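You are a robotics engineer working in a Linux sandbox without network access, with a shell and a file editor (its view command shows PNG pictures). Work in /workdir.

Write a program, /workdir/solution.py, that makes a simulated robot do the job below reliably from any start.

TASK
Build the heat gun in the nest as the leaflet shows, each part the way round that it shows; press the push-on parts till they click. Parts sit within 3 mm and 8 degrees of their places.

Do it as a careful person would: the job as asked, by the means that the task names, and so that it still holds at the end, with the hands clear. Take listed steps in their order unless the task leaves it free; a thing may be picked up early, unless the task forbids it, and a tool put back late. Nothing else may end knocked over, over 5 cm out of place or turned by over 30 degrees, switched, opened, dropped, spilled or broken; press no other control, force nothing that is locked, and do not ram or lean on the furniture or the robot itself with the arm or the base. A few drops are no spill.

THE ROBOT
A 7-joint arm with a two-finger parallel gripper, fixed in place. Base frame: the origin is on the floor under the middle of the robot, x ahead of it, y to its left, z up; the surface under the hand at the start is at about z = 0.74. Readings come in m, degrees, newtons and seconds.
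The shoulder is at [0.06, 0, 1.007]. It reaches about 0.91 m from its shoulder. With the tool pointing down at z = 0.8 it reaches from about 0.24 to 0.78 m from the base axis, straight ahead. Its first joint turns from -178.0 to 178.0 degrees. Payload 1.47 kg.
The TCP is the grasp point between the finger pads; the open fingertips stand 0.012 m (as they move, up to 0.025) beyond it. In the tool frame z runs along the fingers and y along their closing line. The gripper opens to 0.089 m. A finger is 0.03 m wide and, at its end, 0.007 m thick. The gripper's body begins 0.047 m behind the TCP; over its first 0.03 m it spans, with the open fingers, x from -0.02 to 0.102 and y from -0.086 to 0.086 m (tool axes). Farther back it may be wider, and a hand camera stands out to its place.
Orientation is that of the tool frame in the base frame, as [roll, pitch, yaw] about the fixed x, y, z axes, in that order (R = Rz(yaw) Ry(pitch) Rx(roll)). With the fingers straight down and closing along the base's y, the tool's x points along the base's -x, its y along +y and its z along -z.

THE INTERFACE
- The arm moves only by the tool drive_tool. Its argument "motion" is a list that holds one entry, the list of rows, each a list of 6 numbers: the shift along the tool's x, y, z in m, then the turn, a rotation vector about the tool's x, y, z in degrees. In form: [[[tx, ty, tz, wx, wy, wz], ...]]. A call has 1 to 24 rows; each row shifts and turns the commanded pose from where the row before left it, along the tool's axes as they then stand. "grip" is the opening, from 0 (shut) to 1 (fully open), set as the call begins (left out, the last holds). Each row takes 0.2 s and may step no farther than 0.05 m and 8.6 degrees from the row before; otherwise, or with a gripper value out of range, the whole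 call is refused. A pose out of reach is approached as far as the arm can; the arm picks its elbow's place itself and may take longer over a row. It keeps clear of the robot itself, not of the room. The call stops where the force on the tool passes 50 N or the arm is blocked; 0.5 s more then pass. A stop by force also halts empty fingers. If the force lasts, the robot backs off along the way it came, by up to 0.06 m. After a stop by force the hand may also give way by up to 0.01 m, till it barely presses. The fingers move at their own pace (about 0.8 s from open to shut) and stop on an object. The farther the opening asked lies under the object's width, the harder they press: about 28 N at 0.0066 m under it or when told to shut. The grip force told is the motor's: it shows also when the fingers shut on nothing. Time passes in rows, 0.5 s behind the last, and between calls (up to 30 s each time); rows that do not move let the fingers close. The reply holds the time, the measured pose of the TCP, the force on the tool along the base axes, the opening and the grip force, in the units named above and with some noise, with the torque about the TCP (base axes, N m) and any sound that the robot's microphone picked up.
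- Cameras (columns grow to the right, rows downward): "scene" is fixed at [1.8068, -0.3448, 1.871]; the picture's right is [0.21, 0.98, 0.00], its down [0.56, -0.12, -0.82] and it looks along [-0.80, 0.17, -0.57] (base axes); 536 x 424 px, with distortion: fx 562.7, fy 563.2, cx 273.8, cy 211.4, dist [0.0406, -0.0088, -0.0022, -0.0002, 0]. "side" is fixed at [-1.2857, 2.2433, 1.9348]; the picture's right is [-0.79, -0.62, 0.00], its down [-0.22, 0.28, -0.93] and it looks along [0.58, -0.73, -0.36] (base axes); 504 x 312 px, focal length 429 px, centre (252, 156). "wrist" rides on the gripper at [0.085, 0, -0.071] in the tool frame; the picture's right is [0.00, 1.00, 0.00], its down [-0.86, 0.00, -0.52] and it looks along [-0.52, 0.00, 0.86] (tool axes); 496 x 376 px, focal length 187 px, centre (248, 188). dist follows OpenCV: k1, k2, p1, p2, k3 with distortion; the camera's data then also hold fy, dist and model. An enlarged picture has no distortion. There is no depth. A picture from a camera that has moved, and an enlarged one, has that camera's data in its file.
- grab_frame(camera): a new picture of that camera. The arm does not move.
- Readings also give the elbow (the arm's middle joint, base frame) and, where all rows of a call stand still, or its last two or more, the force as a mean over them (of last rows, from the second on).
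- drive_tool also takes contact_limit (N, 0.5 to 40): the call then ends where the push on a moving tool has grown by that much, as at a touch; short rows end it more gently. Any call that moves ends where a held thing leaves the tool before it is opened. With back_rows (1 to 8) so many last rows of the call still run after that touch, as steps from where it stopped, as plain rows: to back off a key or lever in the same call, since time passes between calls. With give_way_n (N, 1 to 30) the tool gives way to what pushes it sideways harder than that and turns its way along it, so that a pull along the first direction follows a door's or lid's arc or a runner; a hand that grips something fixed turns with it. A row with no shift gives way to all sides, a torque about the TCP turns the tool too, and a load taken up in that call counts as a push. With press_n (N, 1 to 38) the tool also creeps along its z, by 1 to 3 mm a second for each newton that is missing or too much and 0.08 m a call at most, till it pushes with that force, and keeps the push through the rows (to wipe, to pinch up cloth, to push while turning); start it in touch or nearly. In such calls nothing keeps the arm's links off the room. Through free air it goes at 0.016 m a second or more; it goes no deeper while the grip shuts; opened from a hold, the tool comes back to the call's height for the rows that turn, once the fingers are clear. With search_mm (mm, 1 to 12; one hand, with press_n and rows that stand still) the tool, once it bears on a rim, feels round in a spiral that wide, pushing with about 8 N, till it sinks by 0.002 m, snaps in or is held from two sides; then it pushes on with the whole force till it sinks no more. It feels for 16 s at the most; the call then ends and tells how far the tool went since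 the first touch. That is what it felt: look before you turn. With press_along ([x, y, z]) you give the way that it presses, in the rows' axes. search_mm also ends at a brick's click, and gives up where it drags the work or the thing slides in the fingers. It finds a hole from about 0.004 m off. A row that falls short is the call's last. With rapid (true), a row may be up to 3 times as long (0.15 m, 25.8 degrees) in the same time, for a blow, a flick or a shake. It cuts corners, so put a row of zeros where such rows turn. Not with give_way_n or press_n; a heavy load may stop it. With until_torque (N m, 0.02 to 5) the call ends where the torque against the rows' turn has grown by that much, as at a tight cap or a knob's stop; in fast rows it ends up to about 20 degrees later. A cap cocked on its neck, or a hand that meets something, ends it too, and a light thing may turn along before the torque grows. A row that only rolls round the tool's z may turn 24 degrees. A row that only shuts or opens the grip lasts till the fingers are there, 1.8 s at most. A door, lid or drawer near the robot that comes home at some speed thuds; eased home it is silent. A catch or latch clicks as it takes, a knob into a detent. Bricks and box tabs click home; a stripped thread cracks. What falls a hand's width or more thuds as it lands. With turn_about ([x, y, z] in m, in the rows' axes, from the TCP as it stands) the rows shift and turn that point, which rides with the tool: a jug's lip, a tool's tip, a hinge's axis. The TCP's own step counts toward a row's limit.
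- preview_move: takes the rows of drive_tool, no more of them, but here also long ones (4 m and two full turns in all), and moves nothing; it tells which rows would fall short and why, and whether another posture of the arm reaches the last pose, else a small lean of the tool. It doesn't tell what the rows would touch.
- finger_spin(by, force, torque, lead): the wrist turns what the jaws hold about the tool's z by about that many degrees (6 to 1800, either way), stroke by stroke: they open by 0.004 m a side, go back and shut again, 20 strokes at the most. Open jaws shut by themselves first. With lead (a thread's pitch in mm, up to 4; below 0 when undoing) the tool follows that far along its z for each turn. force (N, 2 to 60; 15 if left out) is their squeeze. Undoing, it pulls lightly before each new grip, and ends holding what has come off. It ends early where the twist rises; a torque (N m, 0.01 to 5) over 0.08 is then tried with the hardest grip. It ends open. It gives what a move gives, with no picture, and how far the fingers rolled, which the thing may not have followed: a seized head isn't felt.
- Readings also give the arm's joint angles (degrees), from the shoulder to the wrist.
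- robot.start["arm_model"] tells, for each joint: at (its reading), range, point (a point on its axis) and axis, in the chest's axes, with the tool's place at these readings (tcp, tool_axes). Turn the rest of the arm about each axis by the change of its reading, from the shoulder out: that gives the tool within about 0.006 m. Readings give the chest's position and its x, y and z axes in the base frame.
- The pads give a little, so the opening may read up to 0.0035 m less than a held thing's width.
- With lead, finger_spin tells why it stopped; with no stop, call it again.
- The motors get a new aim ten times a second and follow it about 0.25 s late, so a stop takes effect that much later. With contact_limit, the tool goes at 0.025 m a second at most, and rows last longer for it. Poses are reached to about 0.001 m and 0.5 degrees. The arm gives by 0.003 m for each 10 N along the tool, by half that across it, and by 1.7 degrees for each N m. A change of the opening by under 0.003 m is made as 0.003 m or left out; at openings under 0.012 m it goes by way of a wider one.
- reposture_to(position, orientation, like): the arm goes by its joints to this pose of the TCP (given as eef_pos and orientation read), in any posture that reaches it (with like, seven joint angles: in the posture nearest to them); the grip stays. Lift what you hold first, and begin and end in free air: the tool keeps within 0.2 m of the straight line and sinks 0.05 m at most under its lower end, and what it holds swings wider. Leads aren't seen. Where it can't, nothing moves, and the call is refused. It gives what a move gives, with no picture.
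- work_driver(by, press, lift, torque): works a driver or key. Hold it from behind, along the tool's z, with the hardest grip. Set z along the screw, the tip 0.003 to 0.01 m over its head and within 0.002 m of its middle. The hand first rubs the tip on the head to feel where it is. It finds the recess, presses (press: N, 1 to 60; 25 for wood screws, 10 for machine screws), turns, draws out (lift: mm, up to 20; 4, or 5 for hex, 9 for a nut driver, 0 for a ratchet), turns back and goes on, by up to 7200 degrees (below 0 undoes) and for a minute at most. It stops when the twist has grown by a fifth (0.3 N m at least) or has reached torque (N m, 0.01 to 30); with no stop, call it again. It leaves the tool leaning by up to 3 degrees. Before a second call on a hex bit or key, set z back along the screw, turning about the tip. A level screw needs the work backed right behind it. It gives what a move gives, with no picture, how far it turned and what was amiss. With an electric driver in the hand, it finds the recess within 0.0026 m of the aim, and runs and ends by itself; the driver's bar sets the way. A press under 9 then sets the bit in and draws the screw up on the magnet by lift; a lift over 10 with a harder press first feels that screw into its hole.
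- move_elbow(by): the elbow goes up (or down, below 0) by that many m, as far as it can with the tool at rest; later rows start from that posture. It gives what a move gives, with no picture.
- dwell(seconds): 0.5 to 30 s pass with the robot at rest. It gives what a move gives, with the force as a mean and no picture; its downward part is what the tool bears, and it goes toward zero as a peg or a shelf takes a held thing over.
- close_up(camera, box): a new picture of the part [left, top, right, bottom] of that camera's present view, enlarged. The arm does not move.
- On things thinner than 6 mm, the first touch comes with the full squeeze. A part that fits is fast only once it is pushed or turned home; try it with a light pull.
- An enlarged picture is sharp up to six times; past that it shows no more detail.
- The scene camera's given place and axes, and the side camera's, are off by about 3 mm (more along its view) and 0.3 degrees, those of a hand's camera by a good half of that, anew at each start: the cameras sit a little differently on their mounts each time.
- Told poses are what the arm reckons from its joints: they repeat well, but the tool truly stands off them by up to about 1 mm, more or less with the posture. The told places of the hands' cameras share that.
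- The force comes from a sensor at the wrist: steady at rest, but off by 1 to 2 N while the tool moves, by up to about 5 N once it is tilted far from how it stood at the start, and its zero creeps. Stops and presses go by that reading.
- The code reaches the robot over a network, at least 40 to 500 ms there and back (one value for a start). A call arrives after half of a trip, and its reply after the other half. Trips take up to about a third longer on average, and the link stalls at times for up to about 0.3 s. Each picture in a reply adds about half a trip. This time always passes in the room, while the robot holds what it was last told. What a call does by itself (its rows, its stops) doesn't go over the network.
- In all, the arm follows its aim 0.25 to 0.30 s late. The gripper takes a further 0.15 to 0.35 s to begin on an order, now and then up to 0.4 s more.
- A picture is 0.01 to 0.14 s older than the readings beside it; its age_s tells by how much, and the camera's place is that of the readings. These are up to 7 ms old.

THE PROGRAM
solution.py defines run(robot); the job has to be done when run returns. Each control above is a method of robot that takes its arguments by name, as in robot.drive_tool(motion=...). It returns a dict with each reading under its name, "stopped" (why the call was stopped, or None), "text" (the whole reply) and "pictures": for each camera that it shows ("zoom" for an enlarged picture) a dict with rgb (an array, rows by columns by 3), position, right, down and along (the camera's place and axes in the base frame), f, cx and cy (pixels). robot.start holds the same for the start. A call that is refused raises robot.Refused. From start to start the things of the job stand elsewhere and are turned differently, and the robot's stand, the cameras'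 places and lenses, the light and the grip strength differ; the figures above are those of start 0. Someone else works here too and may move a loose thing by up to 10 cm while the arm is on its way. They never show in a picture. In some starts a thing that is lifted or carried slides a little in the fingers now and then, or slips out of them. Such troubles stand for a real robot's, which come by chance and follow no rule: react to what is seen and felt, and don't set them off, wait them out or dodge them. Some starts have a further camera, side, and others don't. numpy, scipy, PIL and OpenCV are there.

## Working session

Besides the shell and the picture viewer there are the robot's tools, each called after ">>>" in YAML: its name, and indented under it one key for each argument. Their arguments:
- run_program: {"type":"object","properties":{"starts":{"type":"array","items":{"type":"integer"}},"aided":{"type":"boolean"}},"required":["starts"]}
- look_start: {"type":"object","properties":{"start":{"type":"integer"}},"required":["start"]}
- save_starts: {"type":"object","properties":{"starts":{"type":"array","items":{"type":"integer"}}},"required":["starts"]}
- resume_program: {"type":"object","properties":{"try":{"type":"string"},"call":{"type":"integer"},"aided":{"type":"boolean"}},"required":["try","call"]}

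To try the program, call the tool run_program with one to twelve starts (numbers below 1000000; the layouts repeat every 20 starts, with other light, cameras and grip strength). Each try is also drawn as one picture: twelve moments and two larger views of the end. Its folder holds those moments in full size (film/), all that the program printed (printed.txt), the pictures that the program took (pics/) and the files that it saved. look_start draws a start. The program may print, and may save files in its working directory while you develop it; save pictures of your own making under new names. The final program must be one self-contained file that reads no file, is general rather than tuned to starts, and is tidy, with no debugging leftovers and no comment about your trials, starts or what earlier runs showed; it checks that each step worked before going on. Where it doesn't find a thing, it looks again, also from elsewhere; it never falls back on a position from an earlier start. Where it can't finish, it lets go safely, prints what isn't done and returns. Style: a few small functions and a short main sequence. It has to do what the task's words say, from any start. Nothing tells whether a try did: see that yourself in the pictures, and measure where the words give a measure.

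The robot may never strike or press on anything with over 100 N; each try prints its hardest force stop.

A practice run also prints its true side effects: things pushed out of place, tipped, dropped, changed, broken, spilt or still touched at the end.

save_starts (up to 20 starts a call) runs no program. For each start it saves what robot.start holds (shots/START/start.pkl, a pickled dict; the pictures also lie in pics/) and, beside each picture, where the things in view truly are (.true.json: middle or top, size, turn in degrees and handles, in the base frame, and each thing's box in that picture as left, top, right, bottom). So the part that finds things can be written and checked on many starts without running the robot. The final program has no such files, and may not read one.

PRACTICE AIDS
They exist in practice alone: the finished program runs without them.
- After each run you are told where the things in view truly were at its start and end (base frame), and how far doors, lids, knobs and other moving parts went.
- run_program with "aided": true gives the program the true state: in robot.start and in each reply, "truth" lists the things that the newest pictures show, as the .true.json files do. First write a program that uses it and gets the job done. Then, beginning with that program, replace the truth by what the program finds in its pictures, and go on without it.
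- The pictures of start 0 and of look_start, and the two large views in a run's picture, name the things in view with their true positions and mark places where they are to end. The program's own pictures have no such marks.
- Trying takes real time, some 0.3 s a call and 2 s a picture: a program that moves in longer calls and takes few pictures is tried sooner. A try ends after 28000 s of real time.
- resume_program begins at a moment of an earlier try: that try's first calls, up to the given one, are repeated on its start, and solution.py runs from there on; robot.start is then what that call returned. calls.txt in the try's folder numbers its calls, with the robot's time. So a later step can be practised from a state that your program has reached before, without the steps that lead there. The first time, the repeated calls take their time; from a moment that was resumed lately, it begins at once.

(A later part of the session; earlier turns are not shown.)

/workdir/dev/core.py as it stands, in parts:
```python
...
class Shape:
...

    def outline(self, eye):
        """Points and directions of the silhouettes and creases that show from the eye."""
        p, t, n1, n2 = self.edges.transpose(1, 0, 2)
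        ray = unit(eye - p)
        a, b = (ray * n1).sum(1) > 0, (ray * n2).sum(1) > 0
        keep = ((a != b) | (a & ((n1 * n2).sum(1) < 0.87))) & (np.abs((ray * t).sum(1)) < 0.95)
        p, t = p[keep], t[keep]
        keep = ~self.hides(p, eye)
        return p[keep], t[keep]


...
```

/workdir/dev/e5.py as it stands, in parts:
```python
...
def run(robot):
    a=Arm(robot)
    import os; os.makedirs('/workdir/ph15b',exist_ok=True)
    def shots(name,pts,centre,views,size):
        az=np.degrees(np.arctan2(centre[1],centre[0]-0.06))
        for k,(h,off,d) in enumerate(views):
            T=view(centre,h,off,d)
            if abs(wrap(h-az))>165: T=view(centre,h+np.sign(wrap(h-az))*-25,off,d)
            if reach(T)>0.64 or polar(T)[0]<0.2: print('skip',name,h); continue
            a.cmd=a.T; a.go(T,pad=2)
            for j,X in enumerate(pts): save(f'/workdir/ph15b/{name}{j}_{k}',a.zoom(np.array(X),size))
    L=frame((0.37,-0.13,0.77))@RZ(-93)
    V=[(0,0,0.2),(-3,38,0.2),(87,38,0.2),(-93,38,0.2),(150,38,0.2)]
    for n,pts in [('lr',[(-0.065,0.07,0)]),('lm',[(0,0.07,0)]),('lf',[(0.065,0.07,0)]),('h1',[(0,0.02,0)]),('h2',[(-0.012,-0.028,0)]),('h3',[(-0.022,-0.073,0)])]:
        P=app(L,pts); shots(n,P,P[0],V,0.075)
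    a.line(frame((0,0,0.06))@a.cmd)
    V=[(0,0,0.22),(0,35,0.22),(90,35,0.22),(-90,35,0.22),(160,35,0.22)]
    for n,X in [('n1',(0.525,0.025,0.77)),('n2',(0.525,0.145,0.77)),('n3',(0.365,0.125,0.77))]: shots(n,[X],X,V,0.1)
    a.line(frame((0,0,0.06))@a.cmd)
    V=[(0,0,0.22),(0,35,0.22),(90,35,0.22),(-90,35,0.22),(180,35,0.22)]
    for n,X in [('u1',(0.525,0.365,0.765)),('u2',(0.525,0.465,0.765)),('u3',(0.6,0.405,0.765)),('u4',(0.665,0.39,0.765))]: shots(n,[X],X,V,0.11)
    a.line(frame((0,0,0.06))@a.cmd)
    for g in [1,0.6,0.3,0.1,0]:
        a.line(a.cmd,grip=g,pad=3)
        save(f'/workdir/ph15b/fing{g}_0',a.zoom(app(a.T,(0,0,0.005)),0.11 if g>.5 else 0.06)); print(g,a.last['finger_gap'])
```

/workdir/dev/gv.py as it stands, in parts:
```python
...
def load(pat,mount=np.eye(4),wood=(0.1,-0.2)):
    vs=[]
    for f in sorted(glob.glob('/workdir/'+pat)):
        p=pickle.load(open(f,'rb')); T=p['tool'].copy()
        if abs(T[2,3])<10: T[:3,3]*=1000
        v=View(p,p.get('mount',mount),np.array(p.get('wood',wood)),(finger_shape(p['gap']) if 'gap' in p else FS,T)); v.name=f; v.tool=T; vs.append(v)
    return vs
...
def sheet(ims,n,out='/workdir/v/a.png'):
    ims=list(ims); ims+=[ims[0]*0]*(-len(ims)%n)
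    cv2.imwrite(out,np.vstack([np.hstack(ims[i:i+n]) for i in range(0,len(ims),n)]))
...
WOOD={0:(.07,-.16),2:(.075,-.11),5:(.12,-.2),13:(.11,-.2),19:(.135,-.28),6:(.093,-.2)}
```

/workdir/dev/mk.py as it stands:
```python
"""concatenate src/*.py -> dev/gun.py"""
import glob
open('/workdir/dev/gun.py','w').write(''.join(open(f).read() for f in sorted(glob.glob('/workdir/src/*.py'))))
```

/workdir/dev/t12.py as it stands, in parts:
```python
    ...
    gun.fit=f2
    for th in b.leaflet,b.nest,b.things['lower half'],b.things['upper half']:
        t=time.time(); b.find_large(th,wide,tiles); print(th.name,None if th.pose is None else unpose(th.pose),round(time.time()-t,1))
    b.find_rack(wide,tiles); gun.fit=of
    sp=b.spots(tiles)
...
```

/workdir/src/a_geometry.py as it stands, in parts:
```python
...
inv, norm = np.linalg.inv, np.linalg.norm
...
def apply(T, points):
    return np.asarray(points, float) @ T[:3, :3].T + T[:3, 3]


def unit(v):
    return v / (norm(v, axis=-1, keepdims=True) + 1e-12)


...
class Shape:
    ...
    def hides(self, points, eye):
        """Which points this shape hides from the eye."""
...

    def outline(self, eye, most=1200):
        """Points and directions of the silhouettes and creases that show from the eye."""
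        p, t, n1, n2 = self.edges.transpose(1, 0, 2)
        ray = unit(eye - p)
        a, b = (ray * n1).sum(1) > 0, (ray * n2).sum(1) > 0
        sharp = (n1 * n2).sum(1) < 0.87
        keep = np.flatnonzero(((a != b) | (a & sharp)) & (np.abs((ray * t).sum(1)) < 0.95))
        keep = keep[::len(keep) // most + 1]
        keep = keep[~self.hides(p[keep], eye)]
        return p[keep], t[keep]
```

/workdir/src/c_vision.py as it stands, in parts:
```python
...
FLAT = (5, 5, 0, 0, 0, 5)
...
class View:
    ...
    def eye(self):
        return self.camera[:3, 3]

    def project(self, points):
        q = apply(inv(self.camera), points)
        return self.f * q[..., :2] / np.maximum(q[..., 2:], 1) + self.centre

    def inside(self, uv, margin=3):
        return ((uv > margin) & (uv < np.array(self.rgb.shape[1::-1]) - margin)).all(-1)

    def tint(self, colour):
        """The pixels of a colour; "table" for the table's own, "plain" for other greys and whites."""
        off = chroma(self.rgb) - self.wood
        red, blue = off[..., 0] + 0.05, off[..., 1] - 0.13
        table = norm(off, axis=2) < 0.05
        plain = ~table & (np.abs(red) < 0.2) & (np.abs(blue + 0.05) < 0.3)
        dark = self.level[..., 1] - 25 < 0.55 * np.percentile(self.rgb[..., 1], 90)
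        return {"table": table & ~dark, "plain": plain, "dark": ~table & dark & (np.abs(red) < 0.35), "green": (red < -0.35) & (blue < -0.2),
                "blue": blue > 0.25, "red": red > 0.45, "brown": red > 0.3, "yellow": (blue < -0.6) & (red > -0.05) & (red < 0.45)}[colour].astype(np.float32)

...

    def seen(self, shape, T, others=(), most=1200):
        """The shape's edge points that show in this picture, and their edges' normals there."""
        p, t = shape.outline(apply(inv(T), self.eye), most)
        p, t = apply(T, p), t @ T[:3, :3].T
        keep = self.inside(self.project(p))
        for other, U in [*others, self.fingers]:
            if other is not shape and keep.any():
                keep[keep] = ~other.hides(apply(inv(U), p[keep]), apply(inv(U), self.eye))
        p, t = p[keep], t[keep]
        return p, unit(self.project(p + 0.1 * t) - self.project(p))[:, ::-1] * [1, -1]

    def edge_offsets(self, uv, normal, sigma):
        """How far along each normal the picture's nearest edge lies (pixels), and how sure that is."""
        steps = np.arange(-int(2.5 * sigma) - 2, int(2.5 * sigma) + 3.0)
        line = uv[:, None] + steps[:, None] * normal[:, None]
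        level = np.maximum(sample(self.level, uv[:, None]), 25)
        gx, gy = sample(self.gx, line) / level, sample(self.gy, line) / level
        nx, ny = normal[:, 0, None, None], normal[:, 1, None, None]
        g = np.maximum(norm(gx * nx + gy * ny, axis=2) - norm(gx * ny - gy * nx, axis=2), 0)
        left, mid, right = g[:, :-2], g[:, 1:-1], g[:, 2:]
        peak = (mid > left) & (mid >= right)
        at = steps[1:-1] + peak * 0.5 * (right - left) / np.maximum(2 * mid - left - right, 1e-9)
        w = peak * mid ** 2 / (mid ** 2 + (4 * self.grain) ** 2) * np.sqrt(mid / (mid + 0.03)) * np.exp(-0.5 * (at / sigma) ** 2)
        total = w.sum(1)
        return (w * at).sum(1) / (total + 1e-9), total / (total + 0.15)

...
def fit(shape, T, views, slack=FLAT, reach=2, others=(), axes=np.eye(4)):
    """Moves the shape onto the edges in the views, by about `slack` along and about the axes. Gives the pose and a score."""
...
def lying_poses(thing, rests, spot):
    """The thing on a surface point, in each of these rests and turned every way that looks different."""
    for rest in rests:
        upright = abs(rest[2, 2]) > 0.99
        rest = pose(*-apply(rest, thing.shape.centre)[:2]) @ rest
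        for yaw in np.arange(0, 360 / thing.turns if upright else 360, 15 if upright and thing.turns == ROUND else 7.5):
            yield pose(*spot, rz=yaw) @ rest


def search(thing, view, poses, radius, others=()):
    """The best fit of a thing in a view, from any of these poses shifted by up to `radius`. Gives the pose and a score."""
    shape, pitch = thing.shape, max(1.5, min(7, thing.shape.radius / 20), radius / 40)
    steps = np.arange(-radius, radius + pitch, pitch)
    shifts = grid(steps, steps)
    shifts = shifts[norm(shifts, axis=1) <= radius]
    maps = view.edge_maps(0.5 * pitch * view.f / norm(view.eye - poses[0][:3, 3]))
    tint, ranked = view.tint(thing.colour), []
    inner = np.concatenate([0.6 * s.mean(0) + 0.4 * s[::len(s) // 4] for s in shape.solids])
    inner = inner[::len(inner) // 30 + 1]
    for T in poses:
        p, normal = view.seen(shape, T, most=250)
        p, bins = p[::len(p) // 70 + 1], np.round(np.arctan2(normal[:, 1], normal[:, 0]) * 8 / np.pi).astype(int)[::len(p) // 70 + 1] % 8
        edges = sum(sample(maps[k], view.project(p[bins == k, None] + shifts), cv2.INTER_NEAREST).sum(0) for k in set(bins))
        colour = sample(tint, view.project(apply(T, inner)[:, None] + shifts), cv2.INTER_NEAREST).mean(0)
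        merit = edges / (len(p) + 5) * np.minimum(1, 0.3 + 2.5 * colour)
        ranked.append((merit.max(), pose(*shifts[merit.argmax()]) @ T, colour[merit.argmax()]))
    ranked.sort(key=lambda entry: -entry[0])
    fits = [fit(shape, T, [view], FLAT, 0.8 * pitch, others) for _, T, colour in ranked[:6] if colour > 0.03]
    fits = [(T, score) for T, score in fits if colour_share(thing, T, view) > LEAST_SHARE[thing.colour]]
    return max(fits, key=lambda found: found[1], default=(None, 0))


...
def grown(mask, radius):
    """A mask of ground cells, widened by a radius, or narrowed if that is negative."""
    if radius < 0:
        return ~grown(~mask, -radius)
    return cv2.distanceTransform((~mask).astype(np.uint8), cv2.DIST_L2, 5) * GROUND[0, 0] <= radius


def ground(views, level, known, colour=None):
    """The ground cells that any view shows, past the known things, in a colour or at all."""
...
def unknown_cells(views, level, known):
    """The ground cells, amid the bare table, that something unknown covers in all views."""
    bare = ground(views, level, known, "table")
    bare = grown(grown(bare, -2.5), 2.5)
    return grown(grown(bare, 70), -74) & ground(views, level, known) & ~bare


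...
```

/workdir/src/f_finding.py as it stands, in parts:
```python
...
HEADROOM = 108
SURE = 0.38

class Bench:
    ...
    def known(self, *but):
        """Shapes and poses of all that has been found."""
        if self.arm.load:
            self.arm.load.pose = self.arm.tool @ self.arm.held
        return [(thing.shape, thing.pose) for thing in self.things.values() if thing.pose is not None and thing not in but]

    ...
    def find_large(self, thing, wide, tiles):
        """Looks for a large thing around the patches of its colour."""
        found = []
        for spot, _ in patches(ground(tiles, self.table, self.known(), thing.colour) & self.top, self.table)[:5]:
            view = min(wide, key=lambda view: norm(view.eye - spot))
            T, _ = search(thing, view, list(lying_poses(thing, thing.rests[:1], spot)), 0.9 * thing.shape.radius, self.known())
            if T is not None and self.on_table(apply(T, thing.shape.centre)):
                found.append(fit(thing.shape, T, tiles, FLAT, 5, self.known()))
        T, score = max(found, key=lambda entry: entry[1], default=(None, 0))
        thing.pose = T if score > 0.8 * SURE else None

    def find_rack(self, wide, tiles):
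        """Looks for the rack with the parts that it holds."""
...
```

View /workdir/v/a.png

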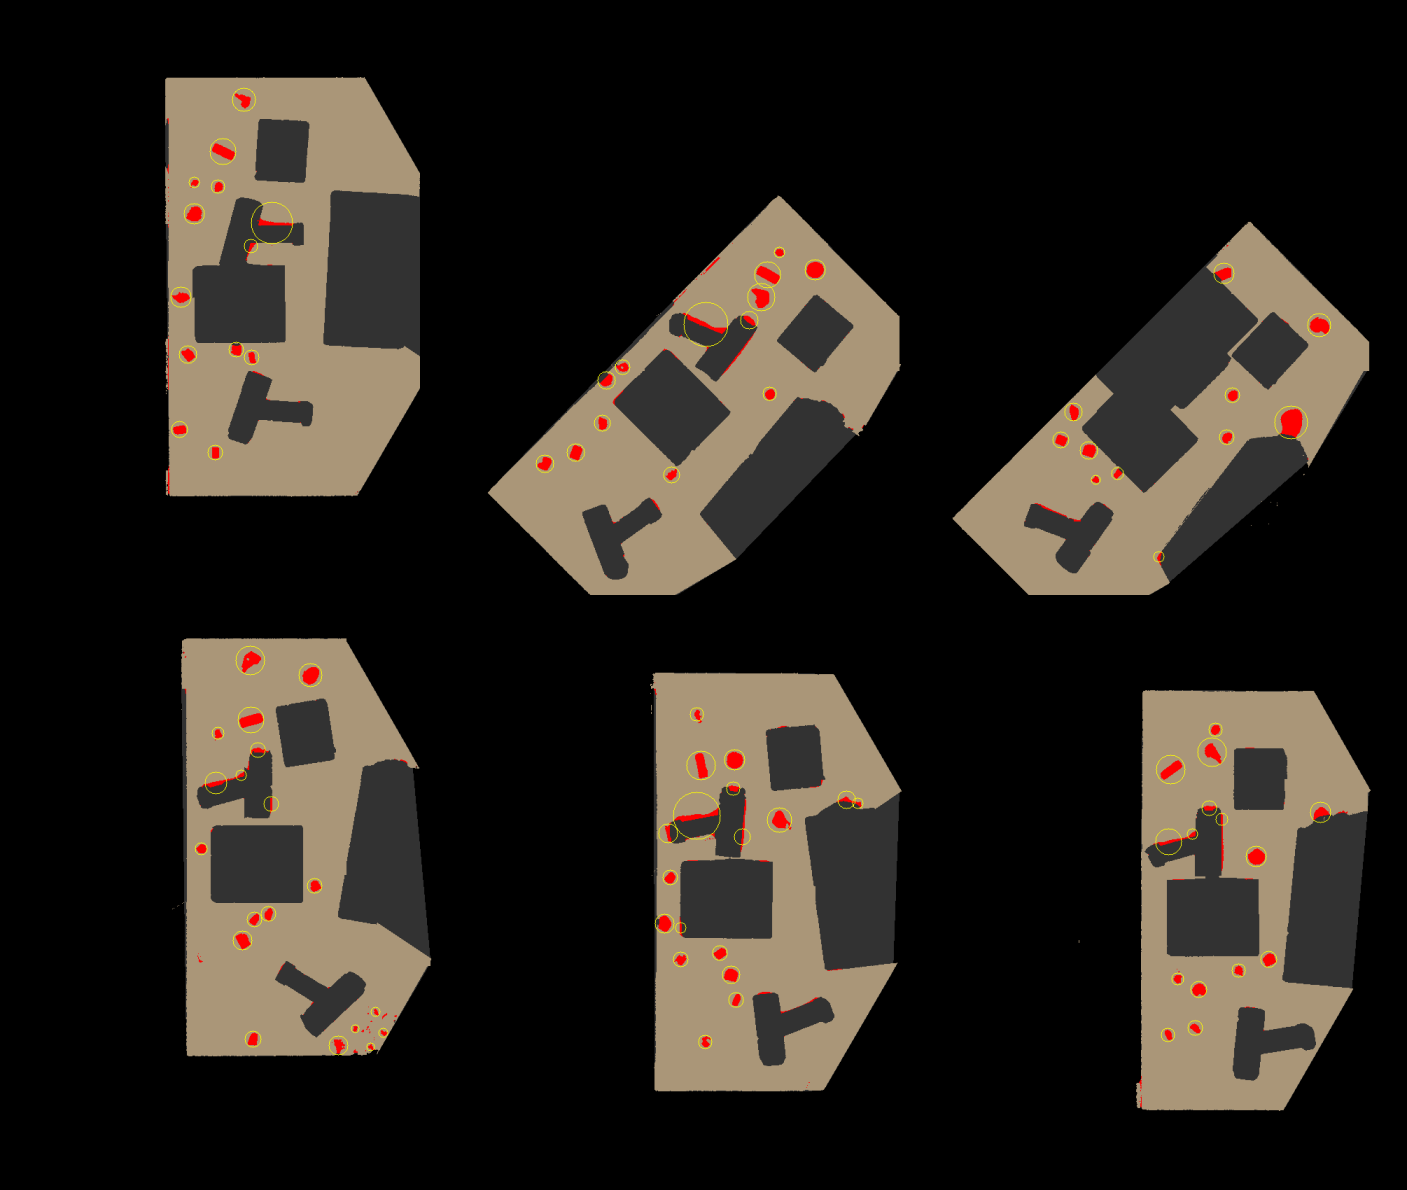

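```bash
cd /workdir/dev && cat > t13.py <<'E'
from gv import *
ims=[]
for s,az in (5,60),(5,30),(19,0):
    v=load(f'sv/{s}/w_{az}.pkl',wood=WOOD[s])[0]; ims.append(v.rgb[...,::-1].copy())
for s,az in (5,60),(5,30),(19,0):
    v=load(f'sv/{s}/w_{az}.pkl',wood=WOOD[s])[0]; ims.append((np.dstack([v.tint('plain'),v.tint('table'),v.tint('dark')])*200).astype('uint8'))
sheet(ims,3)
E
python t13.py
```

```text
(no output)
```

View /workdir/v/a.png

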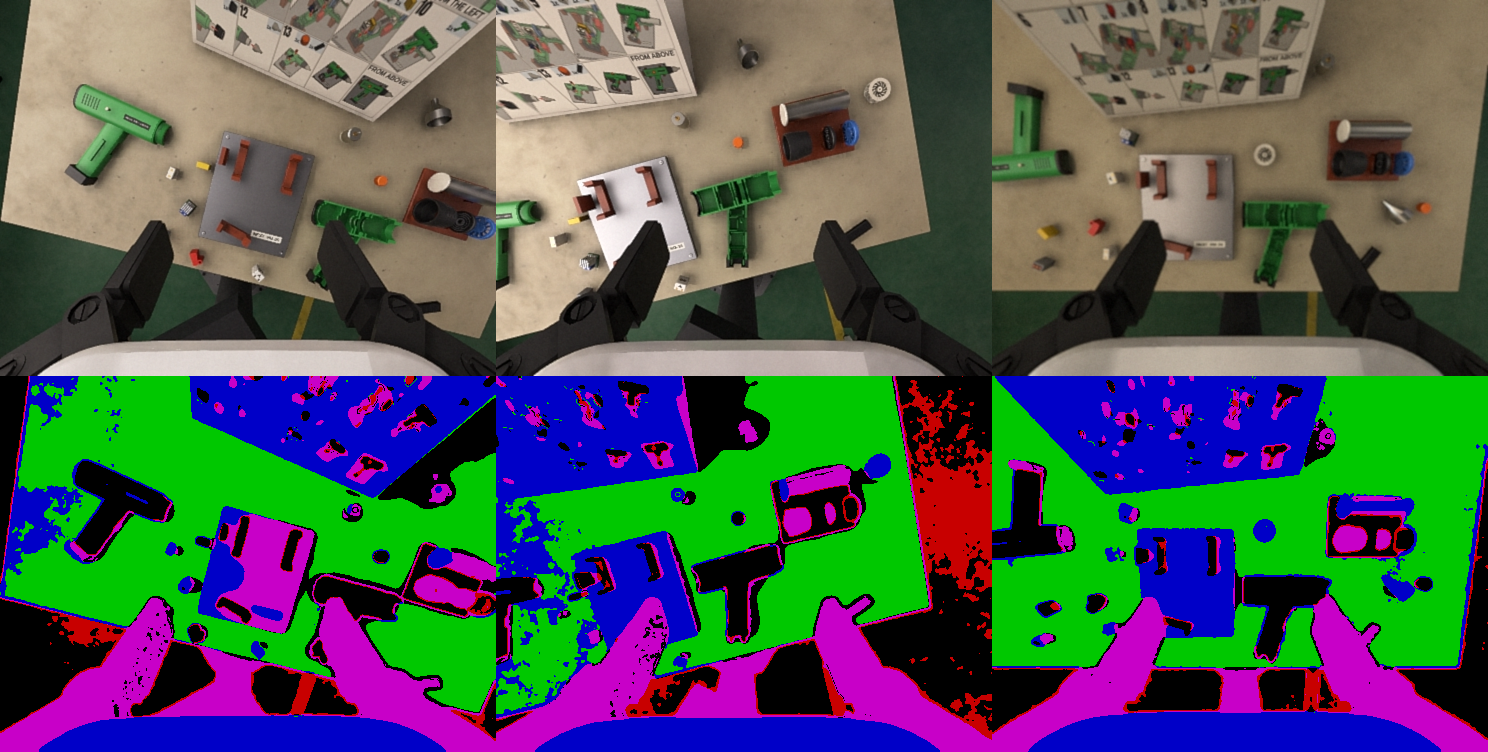

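```bash
cd /workdir && cat > dev/ed.py <<'E'
def sub(f,a,b,n=1):
    f='/workdir/'+f; s=open(f).read(); assert s.count(a)>=1,(f,a); assert n==0 or s.count(a)==n,(f,a,s.count(a)); open(f,'w').write(s.replace(a,b))
def cut(f,a,b,new):
    f='/workdir/'+f; s=open(f).read(); i=s.index(a); j=s.index(b,i) if b else len(s); open(f,'w').write(s[:i]+new+s[j:])
E
cd dev && python - <<'E'
from ed import *
cut('src/a_geometry.py','    def outline(',None,'''    def outline(self, eye):
        """Points and directions of the silhouettes and creases that face the eye."""
        p, t, n1, n2 = self.edges.transpose(1, 0, 2)
        ray = unit(eye - p)
        a, b = (ray * n1).sum(1) > 0, (ray * n2).sum(1) > 0
        sharp = (n1 * n2).sum(1) < 0.87
        keep = ((a != b) | (a & sharp)) & (np.abs((ray * t).sum(1)) < 0.95)
        return p[keep], t[keep]
''')
cut('src/c_vision.py','    def seen(','    def edge_offsets','''    def seen(self, shape, T, others=(), most=900):
        """The shape's edge points that show in this picture, and their edges' normals there."""
        p, t = shape.outline(apply(inv(T), self.eye))
        p, t = apply(T, p), t @ T[:3, :3].T
        keep = np.flatnonzero(self.inside(self.project(p)))
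        keep = keep[::len(keep) // most + 1]
        for other, U in [self.fingers, *[entry for entry in others if entry[0] is not shape], (shape, T)]:
            if len(keep):
                keep = keep[~other.hides(apply(inv(U), p[keep]), apply(inv(U), self.eye))]
        p, t = p[keep], t[keep]
        return p, unit(self.project(p + 0.1 * t) - self.project(p))[:, ::-1] * [1, -1]

    def shows(self, shape, T):
        return self.inside(self.project(apply(T, shape.edges[::9, 0]))).any()

''')
sub('src/c_vision.py','''        dark = self.level[..., 1] - 25 < 0.55 * np.percentile(self.rgb[..., 1], 90)
        return {"table": table & ~dark, "plain": plain, "dark": ~table & dark & (np.abs(red) < 0.35),''','''        light = (self.level[..., 1] - 25) / np.percentile(self.rgb[..., 1], 90)
        return {"table": table & (light > 0.3), "plain": plain, "dark": (light < np.where(table, 0.3, 0.55)) & (np.abs(red) < 0.35),
               ''')
sub('src/c_vision.py','''        for yaw in np.arange(0, 360 / thing.turns if upright else 360, 15 if upright and thing.turns == ROUND else 7.5):''','''        step = 15 if upright and thing.turns == ROUND else min(7.5, 750 / thing.shape.radius)
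        for yaw in np.arange(0, 360 / thing.turns if upright else 360, step):''')
sub('src/f_finding.py','found.append(fit(thing.shape, T, tiles, FLAT, 5, self.known()))','found.append(fit(thing.shape, T, [tile for tile in tiles if tile.shows(thing.shape, T)] or [view], FLAT, 5, self.known()))')
sub('src/f_finding.py','score > 0.8 * SURE','score > SURE')
sub('src/f_finding.py','self.table)[:5]','self.table)[:4]')
sub('src/c_vision.py','for _, T, colour in ranked[:6] if','for _, T, colour in ranked[:5] if')
E
(timeout 500 python -u t12.py 0 2 5 > /tmp/o1 & timeout 500 python -u t12.py 6 13 19 > /tmp/o2; wait; cat /tmp/o1 /tmp/o2)
```

```text
0 [ 0.08 -0.17] (0.07, -0.16) 0.6049351692199707
  0.56  0.03  0.34  0.34leaflet [699.97 -35.45 740.    -0.    -0.     3.14] 12.2
  0.18  0.55  0.55  0.55nest [514.35 147.88 793.    -0.     0.   -90.37] 6.6
  0.53  0.27lower half [ 477.43 -223.96  769.      0.     -0.    104.92] 9.5
  0.63  0.3upper half [501.65 275.82 740.    -0.    -0.   108.92] 7.1
  0.56  0.12  0.11  0.56r30 d2 grip pad; r23 d4 fan wheel; r24 d7 trigger; r29 d9 spot nozzle; r21 d3 speed board; r18 d7 mains inlet; r19 d5 block capacitor; r17 d2 trigger switch; r17 d6 ceramic cutout; r15 d67 fan motor; r22 d47 lower housing half; r11 d2 fan motor; 
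2 [ 0.07 -0.11] (0.075, -0.11) 0.55181884765625
  0.71  0.19  0.09leaflet [563.06 504.79 740.    -0.    -0.    39.87] 9.5
  0.24  0.5  0.5  0.5nest [331.22 469.54 793.     0.     0.   -45.3 ] 6.7
  0.54  0.28  0.2lower half [445.91 264.52 769.     0.     0.   -52.4 ] 11.8
  0.61upper half [117.2  655.45 740.     0.     0.    69.39] 6.4
  0.58  0.14r25 d3 fan wheel; r32 d3 grip pad; r22 d3 speed board; r22 d3 trigger; r14 d167 heat shield; r19 d3 block capacitor; r17 d17 spot nozzle; r14 d1 mains inlet; r15 d3 trigger switch; r11 d4 fan motor; r17 d75 spot nozzle; r16 d35 lower housing half; r12 d2 ceramic cutout; r10 d68 lower housing half; r8 d22 spot nozzle; 
5 [ 0.12 -0.2 ] (0.12, -0.2) 0.409912109375
  0.75  0.18  0.27leaflet [513.5  626.02 740.     0.    -0.    37.66] 9.9
  0.17  0.42  0.42  0.42nest [325.32 542.79 793.    -0.    -0.   -44.7 ] 7.9
  0.56  0.3lower half [436.33 344.85 769.    -0.     0.   -44.81] 5.7
  0.62  0.36upper half [124.19 804.88 740.     0.    -0.   -54.18] 5.9
  0.56  0.12  0.24r29 d11 fan wheel; r35 d4 grip pad; r25 d4 spot nozzle; r18 d4 speed board; r18 d5 trigger switch; r21 d7 trigger; r15 d122 fan motor; r12 d5 block capacitor; r11 d5 mains inlet; r9 d3 fan motor; r9 d86 heat shield; r8 d27 lower housing half; 
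6 [ 0.09 -0.2 ] (0.093, -0.2) 0.5969836711883545
  0.67  0.1  0.08  0.08leaflet [766.87 -96.24 740.     0.     0.    10.  ] 8.8
  0.19  0.64  0.64  0.64nest [564.17  49.37 793.     0.    -0.   -89.93] 5.7
  0.65  0.24  0.23lower half [ 501.04 -168.66  769.     -0.      0.    -90.07] 9.9
  0.77  0.14upper half [639.1  429.41 740.     0.     0.   -43.33] 5.6
  0.69  0.13r28 d3 fan wheel; r40 d14 spot nozzle; r31 d1 grip pad; r24 d4 speed board; r19 d1 trigger; r22 d184 upper housing half; r16 d2 block capacitor; r14 d212 lower housing half; r13 d4 trigger switch; r14 d1 mains inlet; r13 d91 grip pad; r9 d2 fan motor; r10 d237 upper housing half; r8 d189 upper housing half; r8 d237 upper housing half; r7 d168 upper housing half; 
13 [ 0.11 -0.2 ] (0.11, -0.2) 0.5999424457550049
  0.71  0.15  0.09  0.12leaflet [755.01  66.61 740.    -0.     0.    -7.95] 7.6
  0.2  0.5  0.5  0.5nest [564.32 151.11 793.     0.    -0.   -89.12] 5.1
  0.49  0.28  0.22lower half [504.95 -58.26 769.     0.     0.   -85.86] 10.3
  0.62  0.17upper half [604.47 345.68 740.    -0.    -0.    83.42] 8.3
  0.66  0.12  0.14r25 d2 fan wheel; r33 d1 grip pad; r21 d1 speed board; r22 d1 trigger; r17 d4 trigger switch; r25 d13 spot nozzle; r15 d134 trigger; r18 d1 block capacitor; r13 d4 ceramic cutout; r23 d118 lower housing half; r10 d7 mains inlet; r12 d85 fan wheel; r8 d1 fan motor; 
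19 [ 0.13 -0.27] (0.135, -0.28) 0.6340880393981934
  0.7  0.13  0.1  0.13leaflet [771.59  84.36 740.     0.     0.     5.54] 9.5
  0.18  0.57  0.57  0.57nest [614.57 201.35 793.    -0.     0.   -90.17] 5.8
  0.5  0.26lower half [538.07  -3.15 769.    -0.     0.   -90.53] 5.0
  0.69  0.23upper half [654.14 385.89 740.     0.    -0.    95.67] 4.1
  0.6  0.07  0.14  0.09r25 d3 fan wheel; r33 d3 grip pad; r32 d3 spot nozzle; r20 d1 trigger; r19 d4 speed board; r15 d73 spot nozzle; r17 d2 block capacitor; r14 d2 trigger switch; r12 d4 mains inlet; r11 d4 ceramic cutout; r11 d5 fan motor; r12 d113 lower housing half; 
```

```bash
cd /workdir/dev && python - <<'E'
from ed import *
sub('src/c_vision.py','''        return {"table": table & (light > 0.3), "plain"''','''        smooth = norm(np.hypot(self.gx, self.gy) / self.level, axis=2) < 0.04 + 3 * self.grain
        return {"table": table & smooth & (light > 0.3), "plain"''')
sub('src/c_vision.py','''    bare = ground(views, level, known, "table")
    bare = grown(grown(bare, -2.5), 2.5)
''','''    bare = grown(grown(ground(views, level, known, "table"), -6), 6)
''')
sub('src/f_finding.py','SURE = 0.38','SURE = 0.36')
s=open('t12.py').read()
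s=s.replace("    for th in b.leaflet","    import os\n    if os.path.exists(f'/tmp/big{s}.pkl'):\n        for n,T in pickle.load(open(f'/tmp/big{s}.pkl','rb')).items(): b.things[n].pose=T\n    for th in b.leaflet").replace("        t=time.time(); b.find_large","        if th.pose is not None: continue\n        t=time.time(); b.find_large").replace("    b.find_rack(wide,tiles); gun.fit=of","    if b.rack.pose is None: b.find_rack(wide,tiles)\n    gun.fit=of; pickle.dump({n:t.pose for n,t in b.things.items()},open(f'/tmp/big{s}.pkl','wb')); print('grain',tiles[10].grain)")
open('t12.py','w').write(s)
E
(timeout 500 python -u t12.py 0 2 5 > /tmp/o1 & timeout 500 python -u t12.py 6 13 19 > /tmp/o2; wait; cat /tmp/o1 /tmp/o2 | grep -E "^r|grain"); cd ..; python -c "
import cv2,numpy as np
ims=[cv2.imread(f'v/s{s}.png') for s in (0,2,5,6,13,19)]
cv2.imwrite('v/a.png',cv2.resize(np.vstack([np.hstack(ims[:3]),np.hstack(ims[3:])]),None,fx=.6,fy=.6,interpolation=cv2.INTER_AREA))"
```

```text
  0.56  0.12  0.56grain 0.008038208190351726
r37 d3 grip pad; r26 d3 fan wheel; r33 d10 spot nozzle; r22 d4 speed board; r29 d6 trigger; r20 d7 block capacitor; r19 d7 mains inlet; r21 d4 trigger switch; r18 d5 ceramic cutout; r16 d66 fan motor; r17 d3 fan motor; r23 d48 lower housing half; 
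  0.58  0.14grain 0.006881007760763168
r38 d6 grip pad; r29 d4 fan wheel; r37 d4 spot nozzle; r24 d3 speed board; r25 d5 trigger; r17 d164 heat shield; r24 d4 mains inlet; r19 d4 block capacitor; r16 d3 fan motor; r16 d5 ceramic cutout; r16 d5 trigger switch; r24 d72 spot nozzle; r20 d93 mains inlet; r16 d35 lower housing half; r12 d66 lower housing half; r10 d13 lower housing half; 
  0.56  0.15  0.24grain 0.007869612727314235
r40 d1 grip pad; r42 d4 spot nozzle; r32 d9 fan wheel; r22 d2 speed board; r22 d6 trigger; r20 d4 trigger switch; r17 d122 heat shield; r16 d5 fan motor; r17 d3 mains inlet; r18 d86 heat shield; r14 d2 ceramic cutout; r12 d6 block capacitor; r10 d29 lower housing half; r9 d22 upper housing half; r7 d82 fan motor; 
  0.69  0.13grain 0.005179597832262516
r30 d6 fan wheel; r37 d3 grip pad; r37 d10 spot nozzle; r24 d3 speed board; r22 d3 trigger; r18 d5 mains inlet; r20 d208 lower housing half; r23 d184 upper housing half; r19 d3 fan motor; r19 d3 trigger switch; r19 d3 block capacitor; r26 d87 grip pad; r17 d4 ceramic cutout; r18 d33 lower housing half; r10 d238 upper housing half; r11 d79 lower housing half; r7 d237 upper housing half; r8 d29 lower housing half; r8 d189 upper housing half; r8 d169 upper housing half; 
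  0.66  0.09  0.14grain 0.006436520092189312
r40 d2 grip pad; r27 d1 fan wheel; r38 d10 spot nozzle; r23 d2 speed board; r23 d2 trigger; r50 d52 lower housing half; r19 d2 mains inlet; r22 d2 trigger switch; r21 d2 block capacitor; r16 d135 trigger; r20 d1 fan motor; r19 d3 ceramic cutout; r31 d51 upper housing half; r24 d118 lower housing half; r15 d81 fan wheel; r25 d87 upper housing half; r17 d24 lower housing half; 
  0.6  0.06  0.16  0.09grain 0.007520600989460945
r39 d2 grip pad; r28 d2 fan wheel; r37 d6 spot nozzle; r22 d2 trigger; r22 d2 speed board; r24 d12 fan motor; r18 d1 block capacitor; r17 d5 ceramic cutout; r17 d2 mains inlet; r19 d1 trigger switch; r15 d74 spot nozzle; r17 d117 heat shield; r30 d34 lower housing half; r9 d109 mains inlet; 
```

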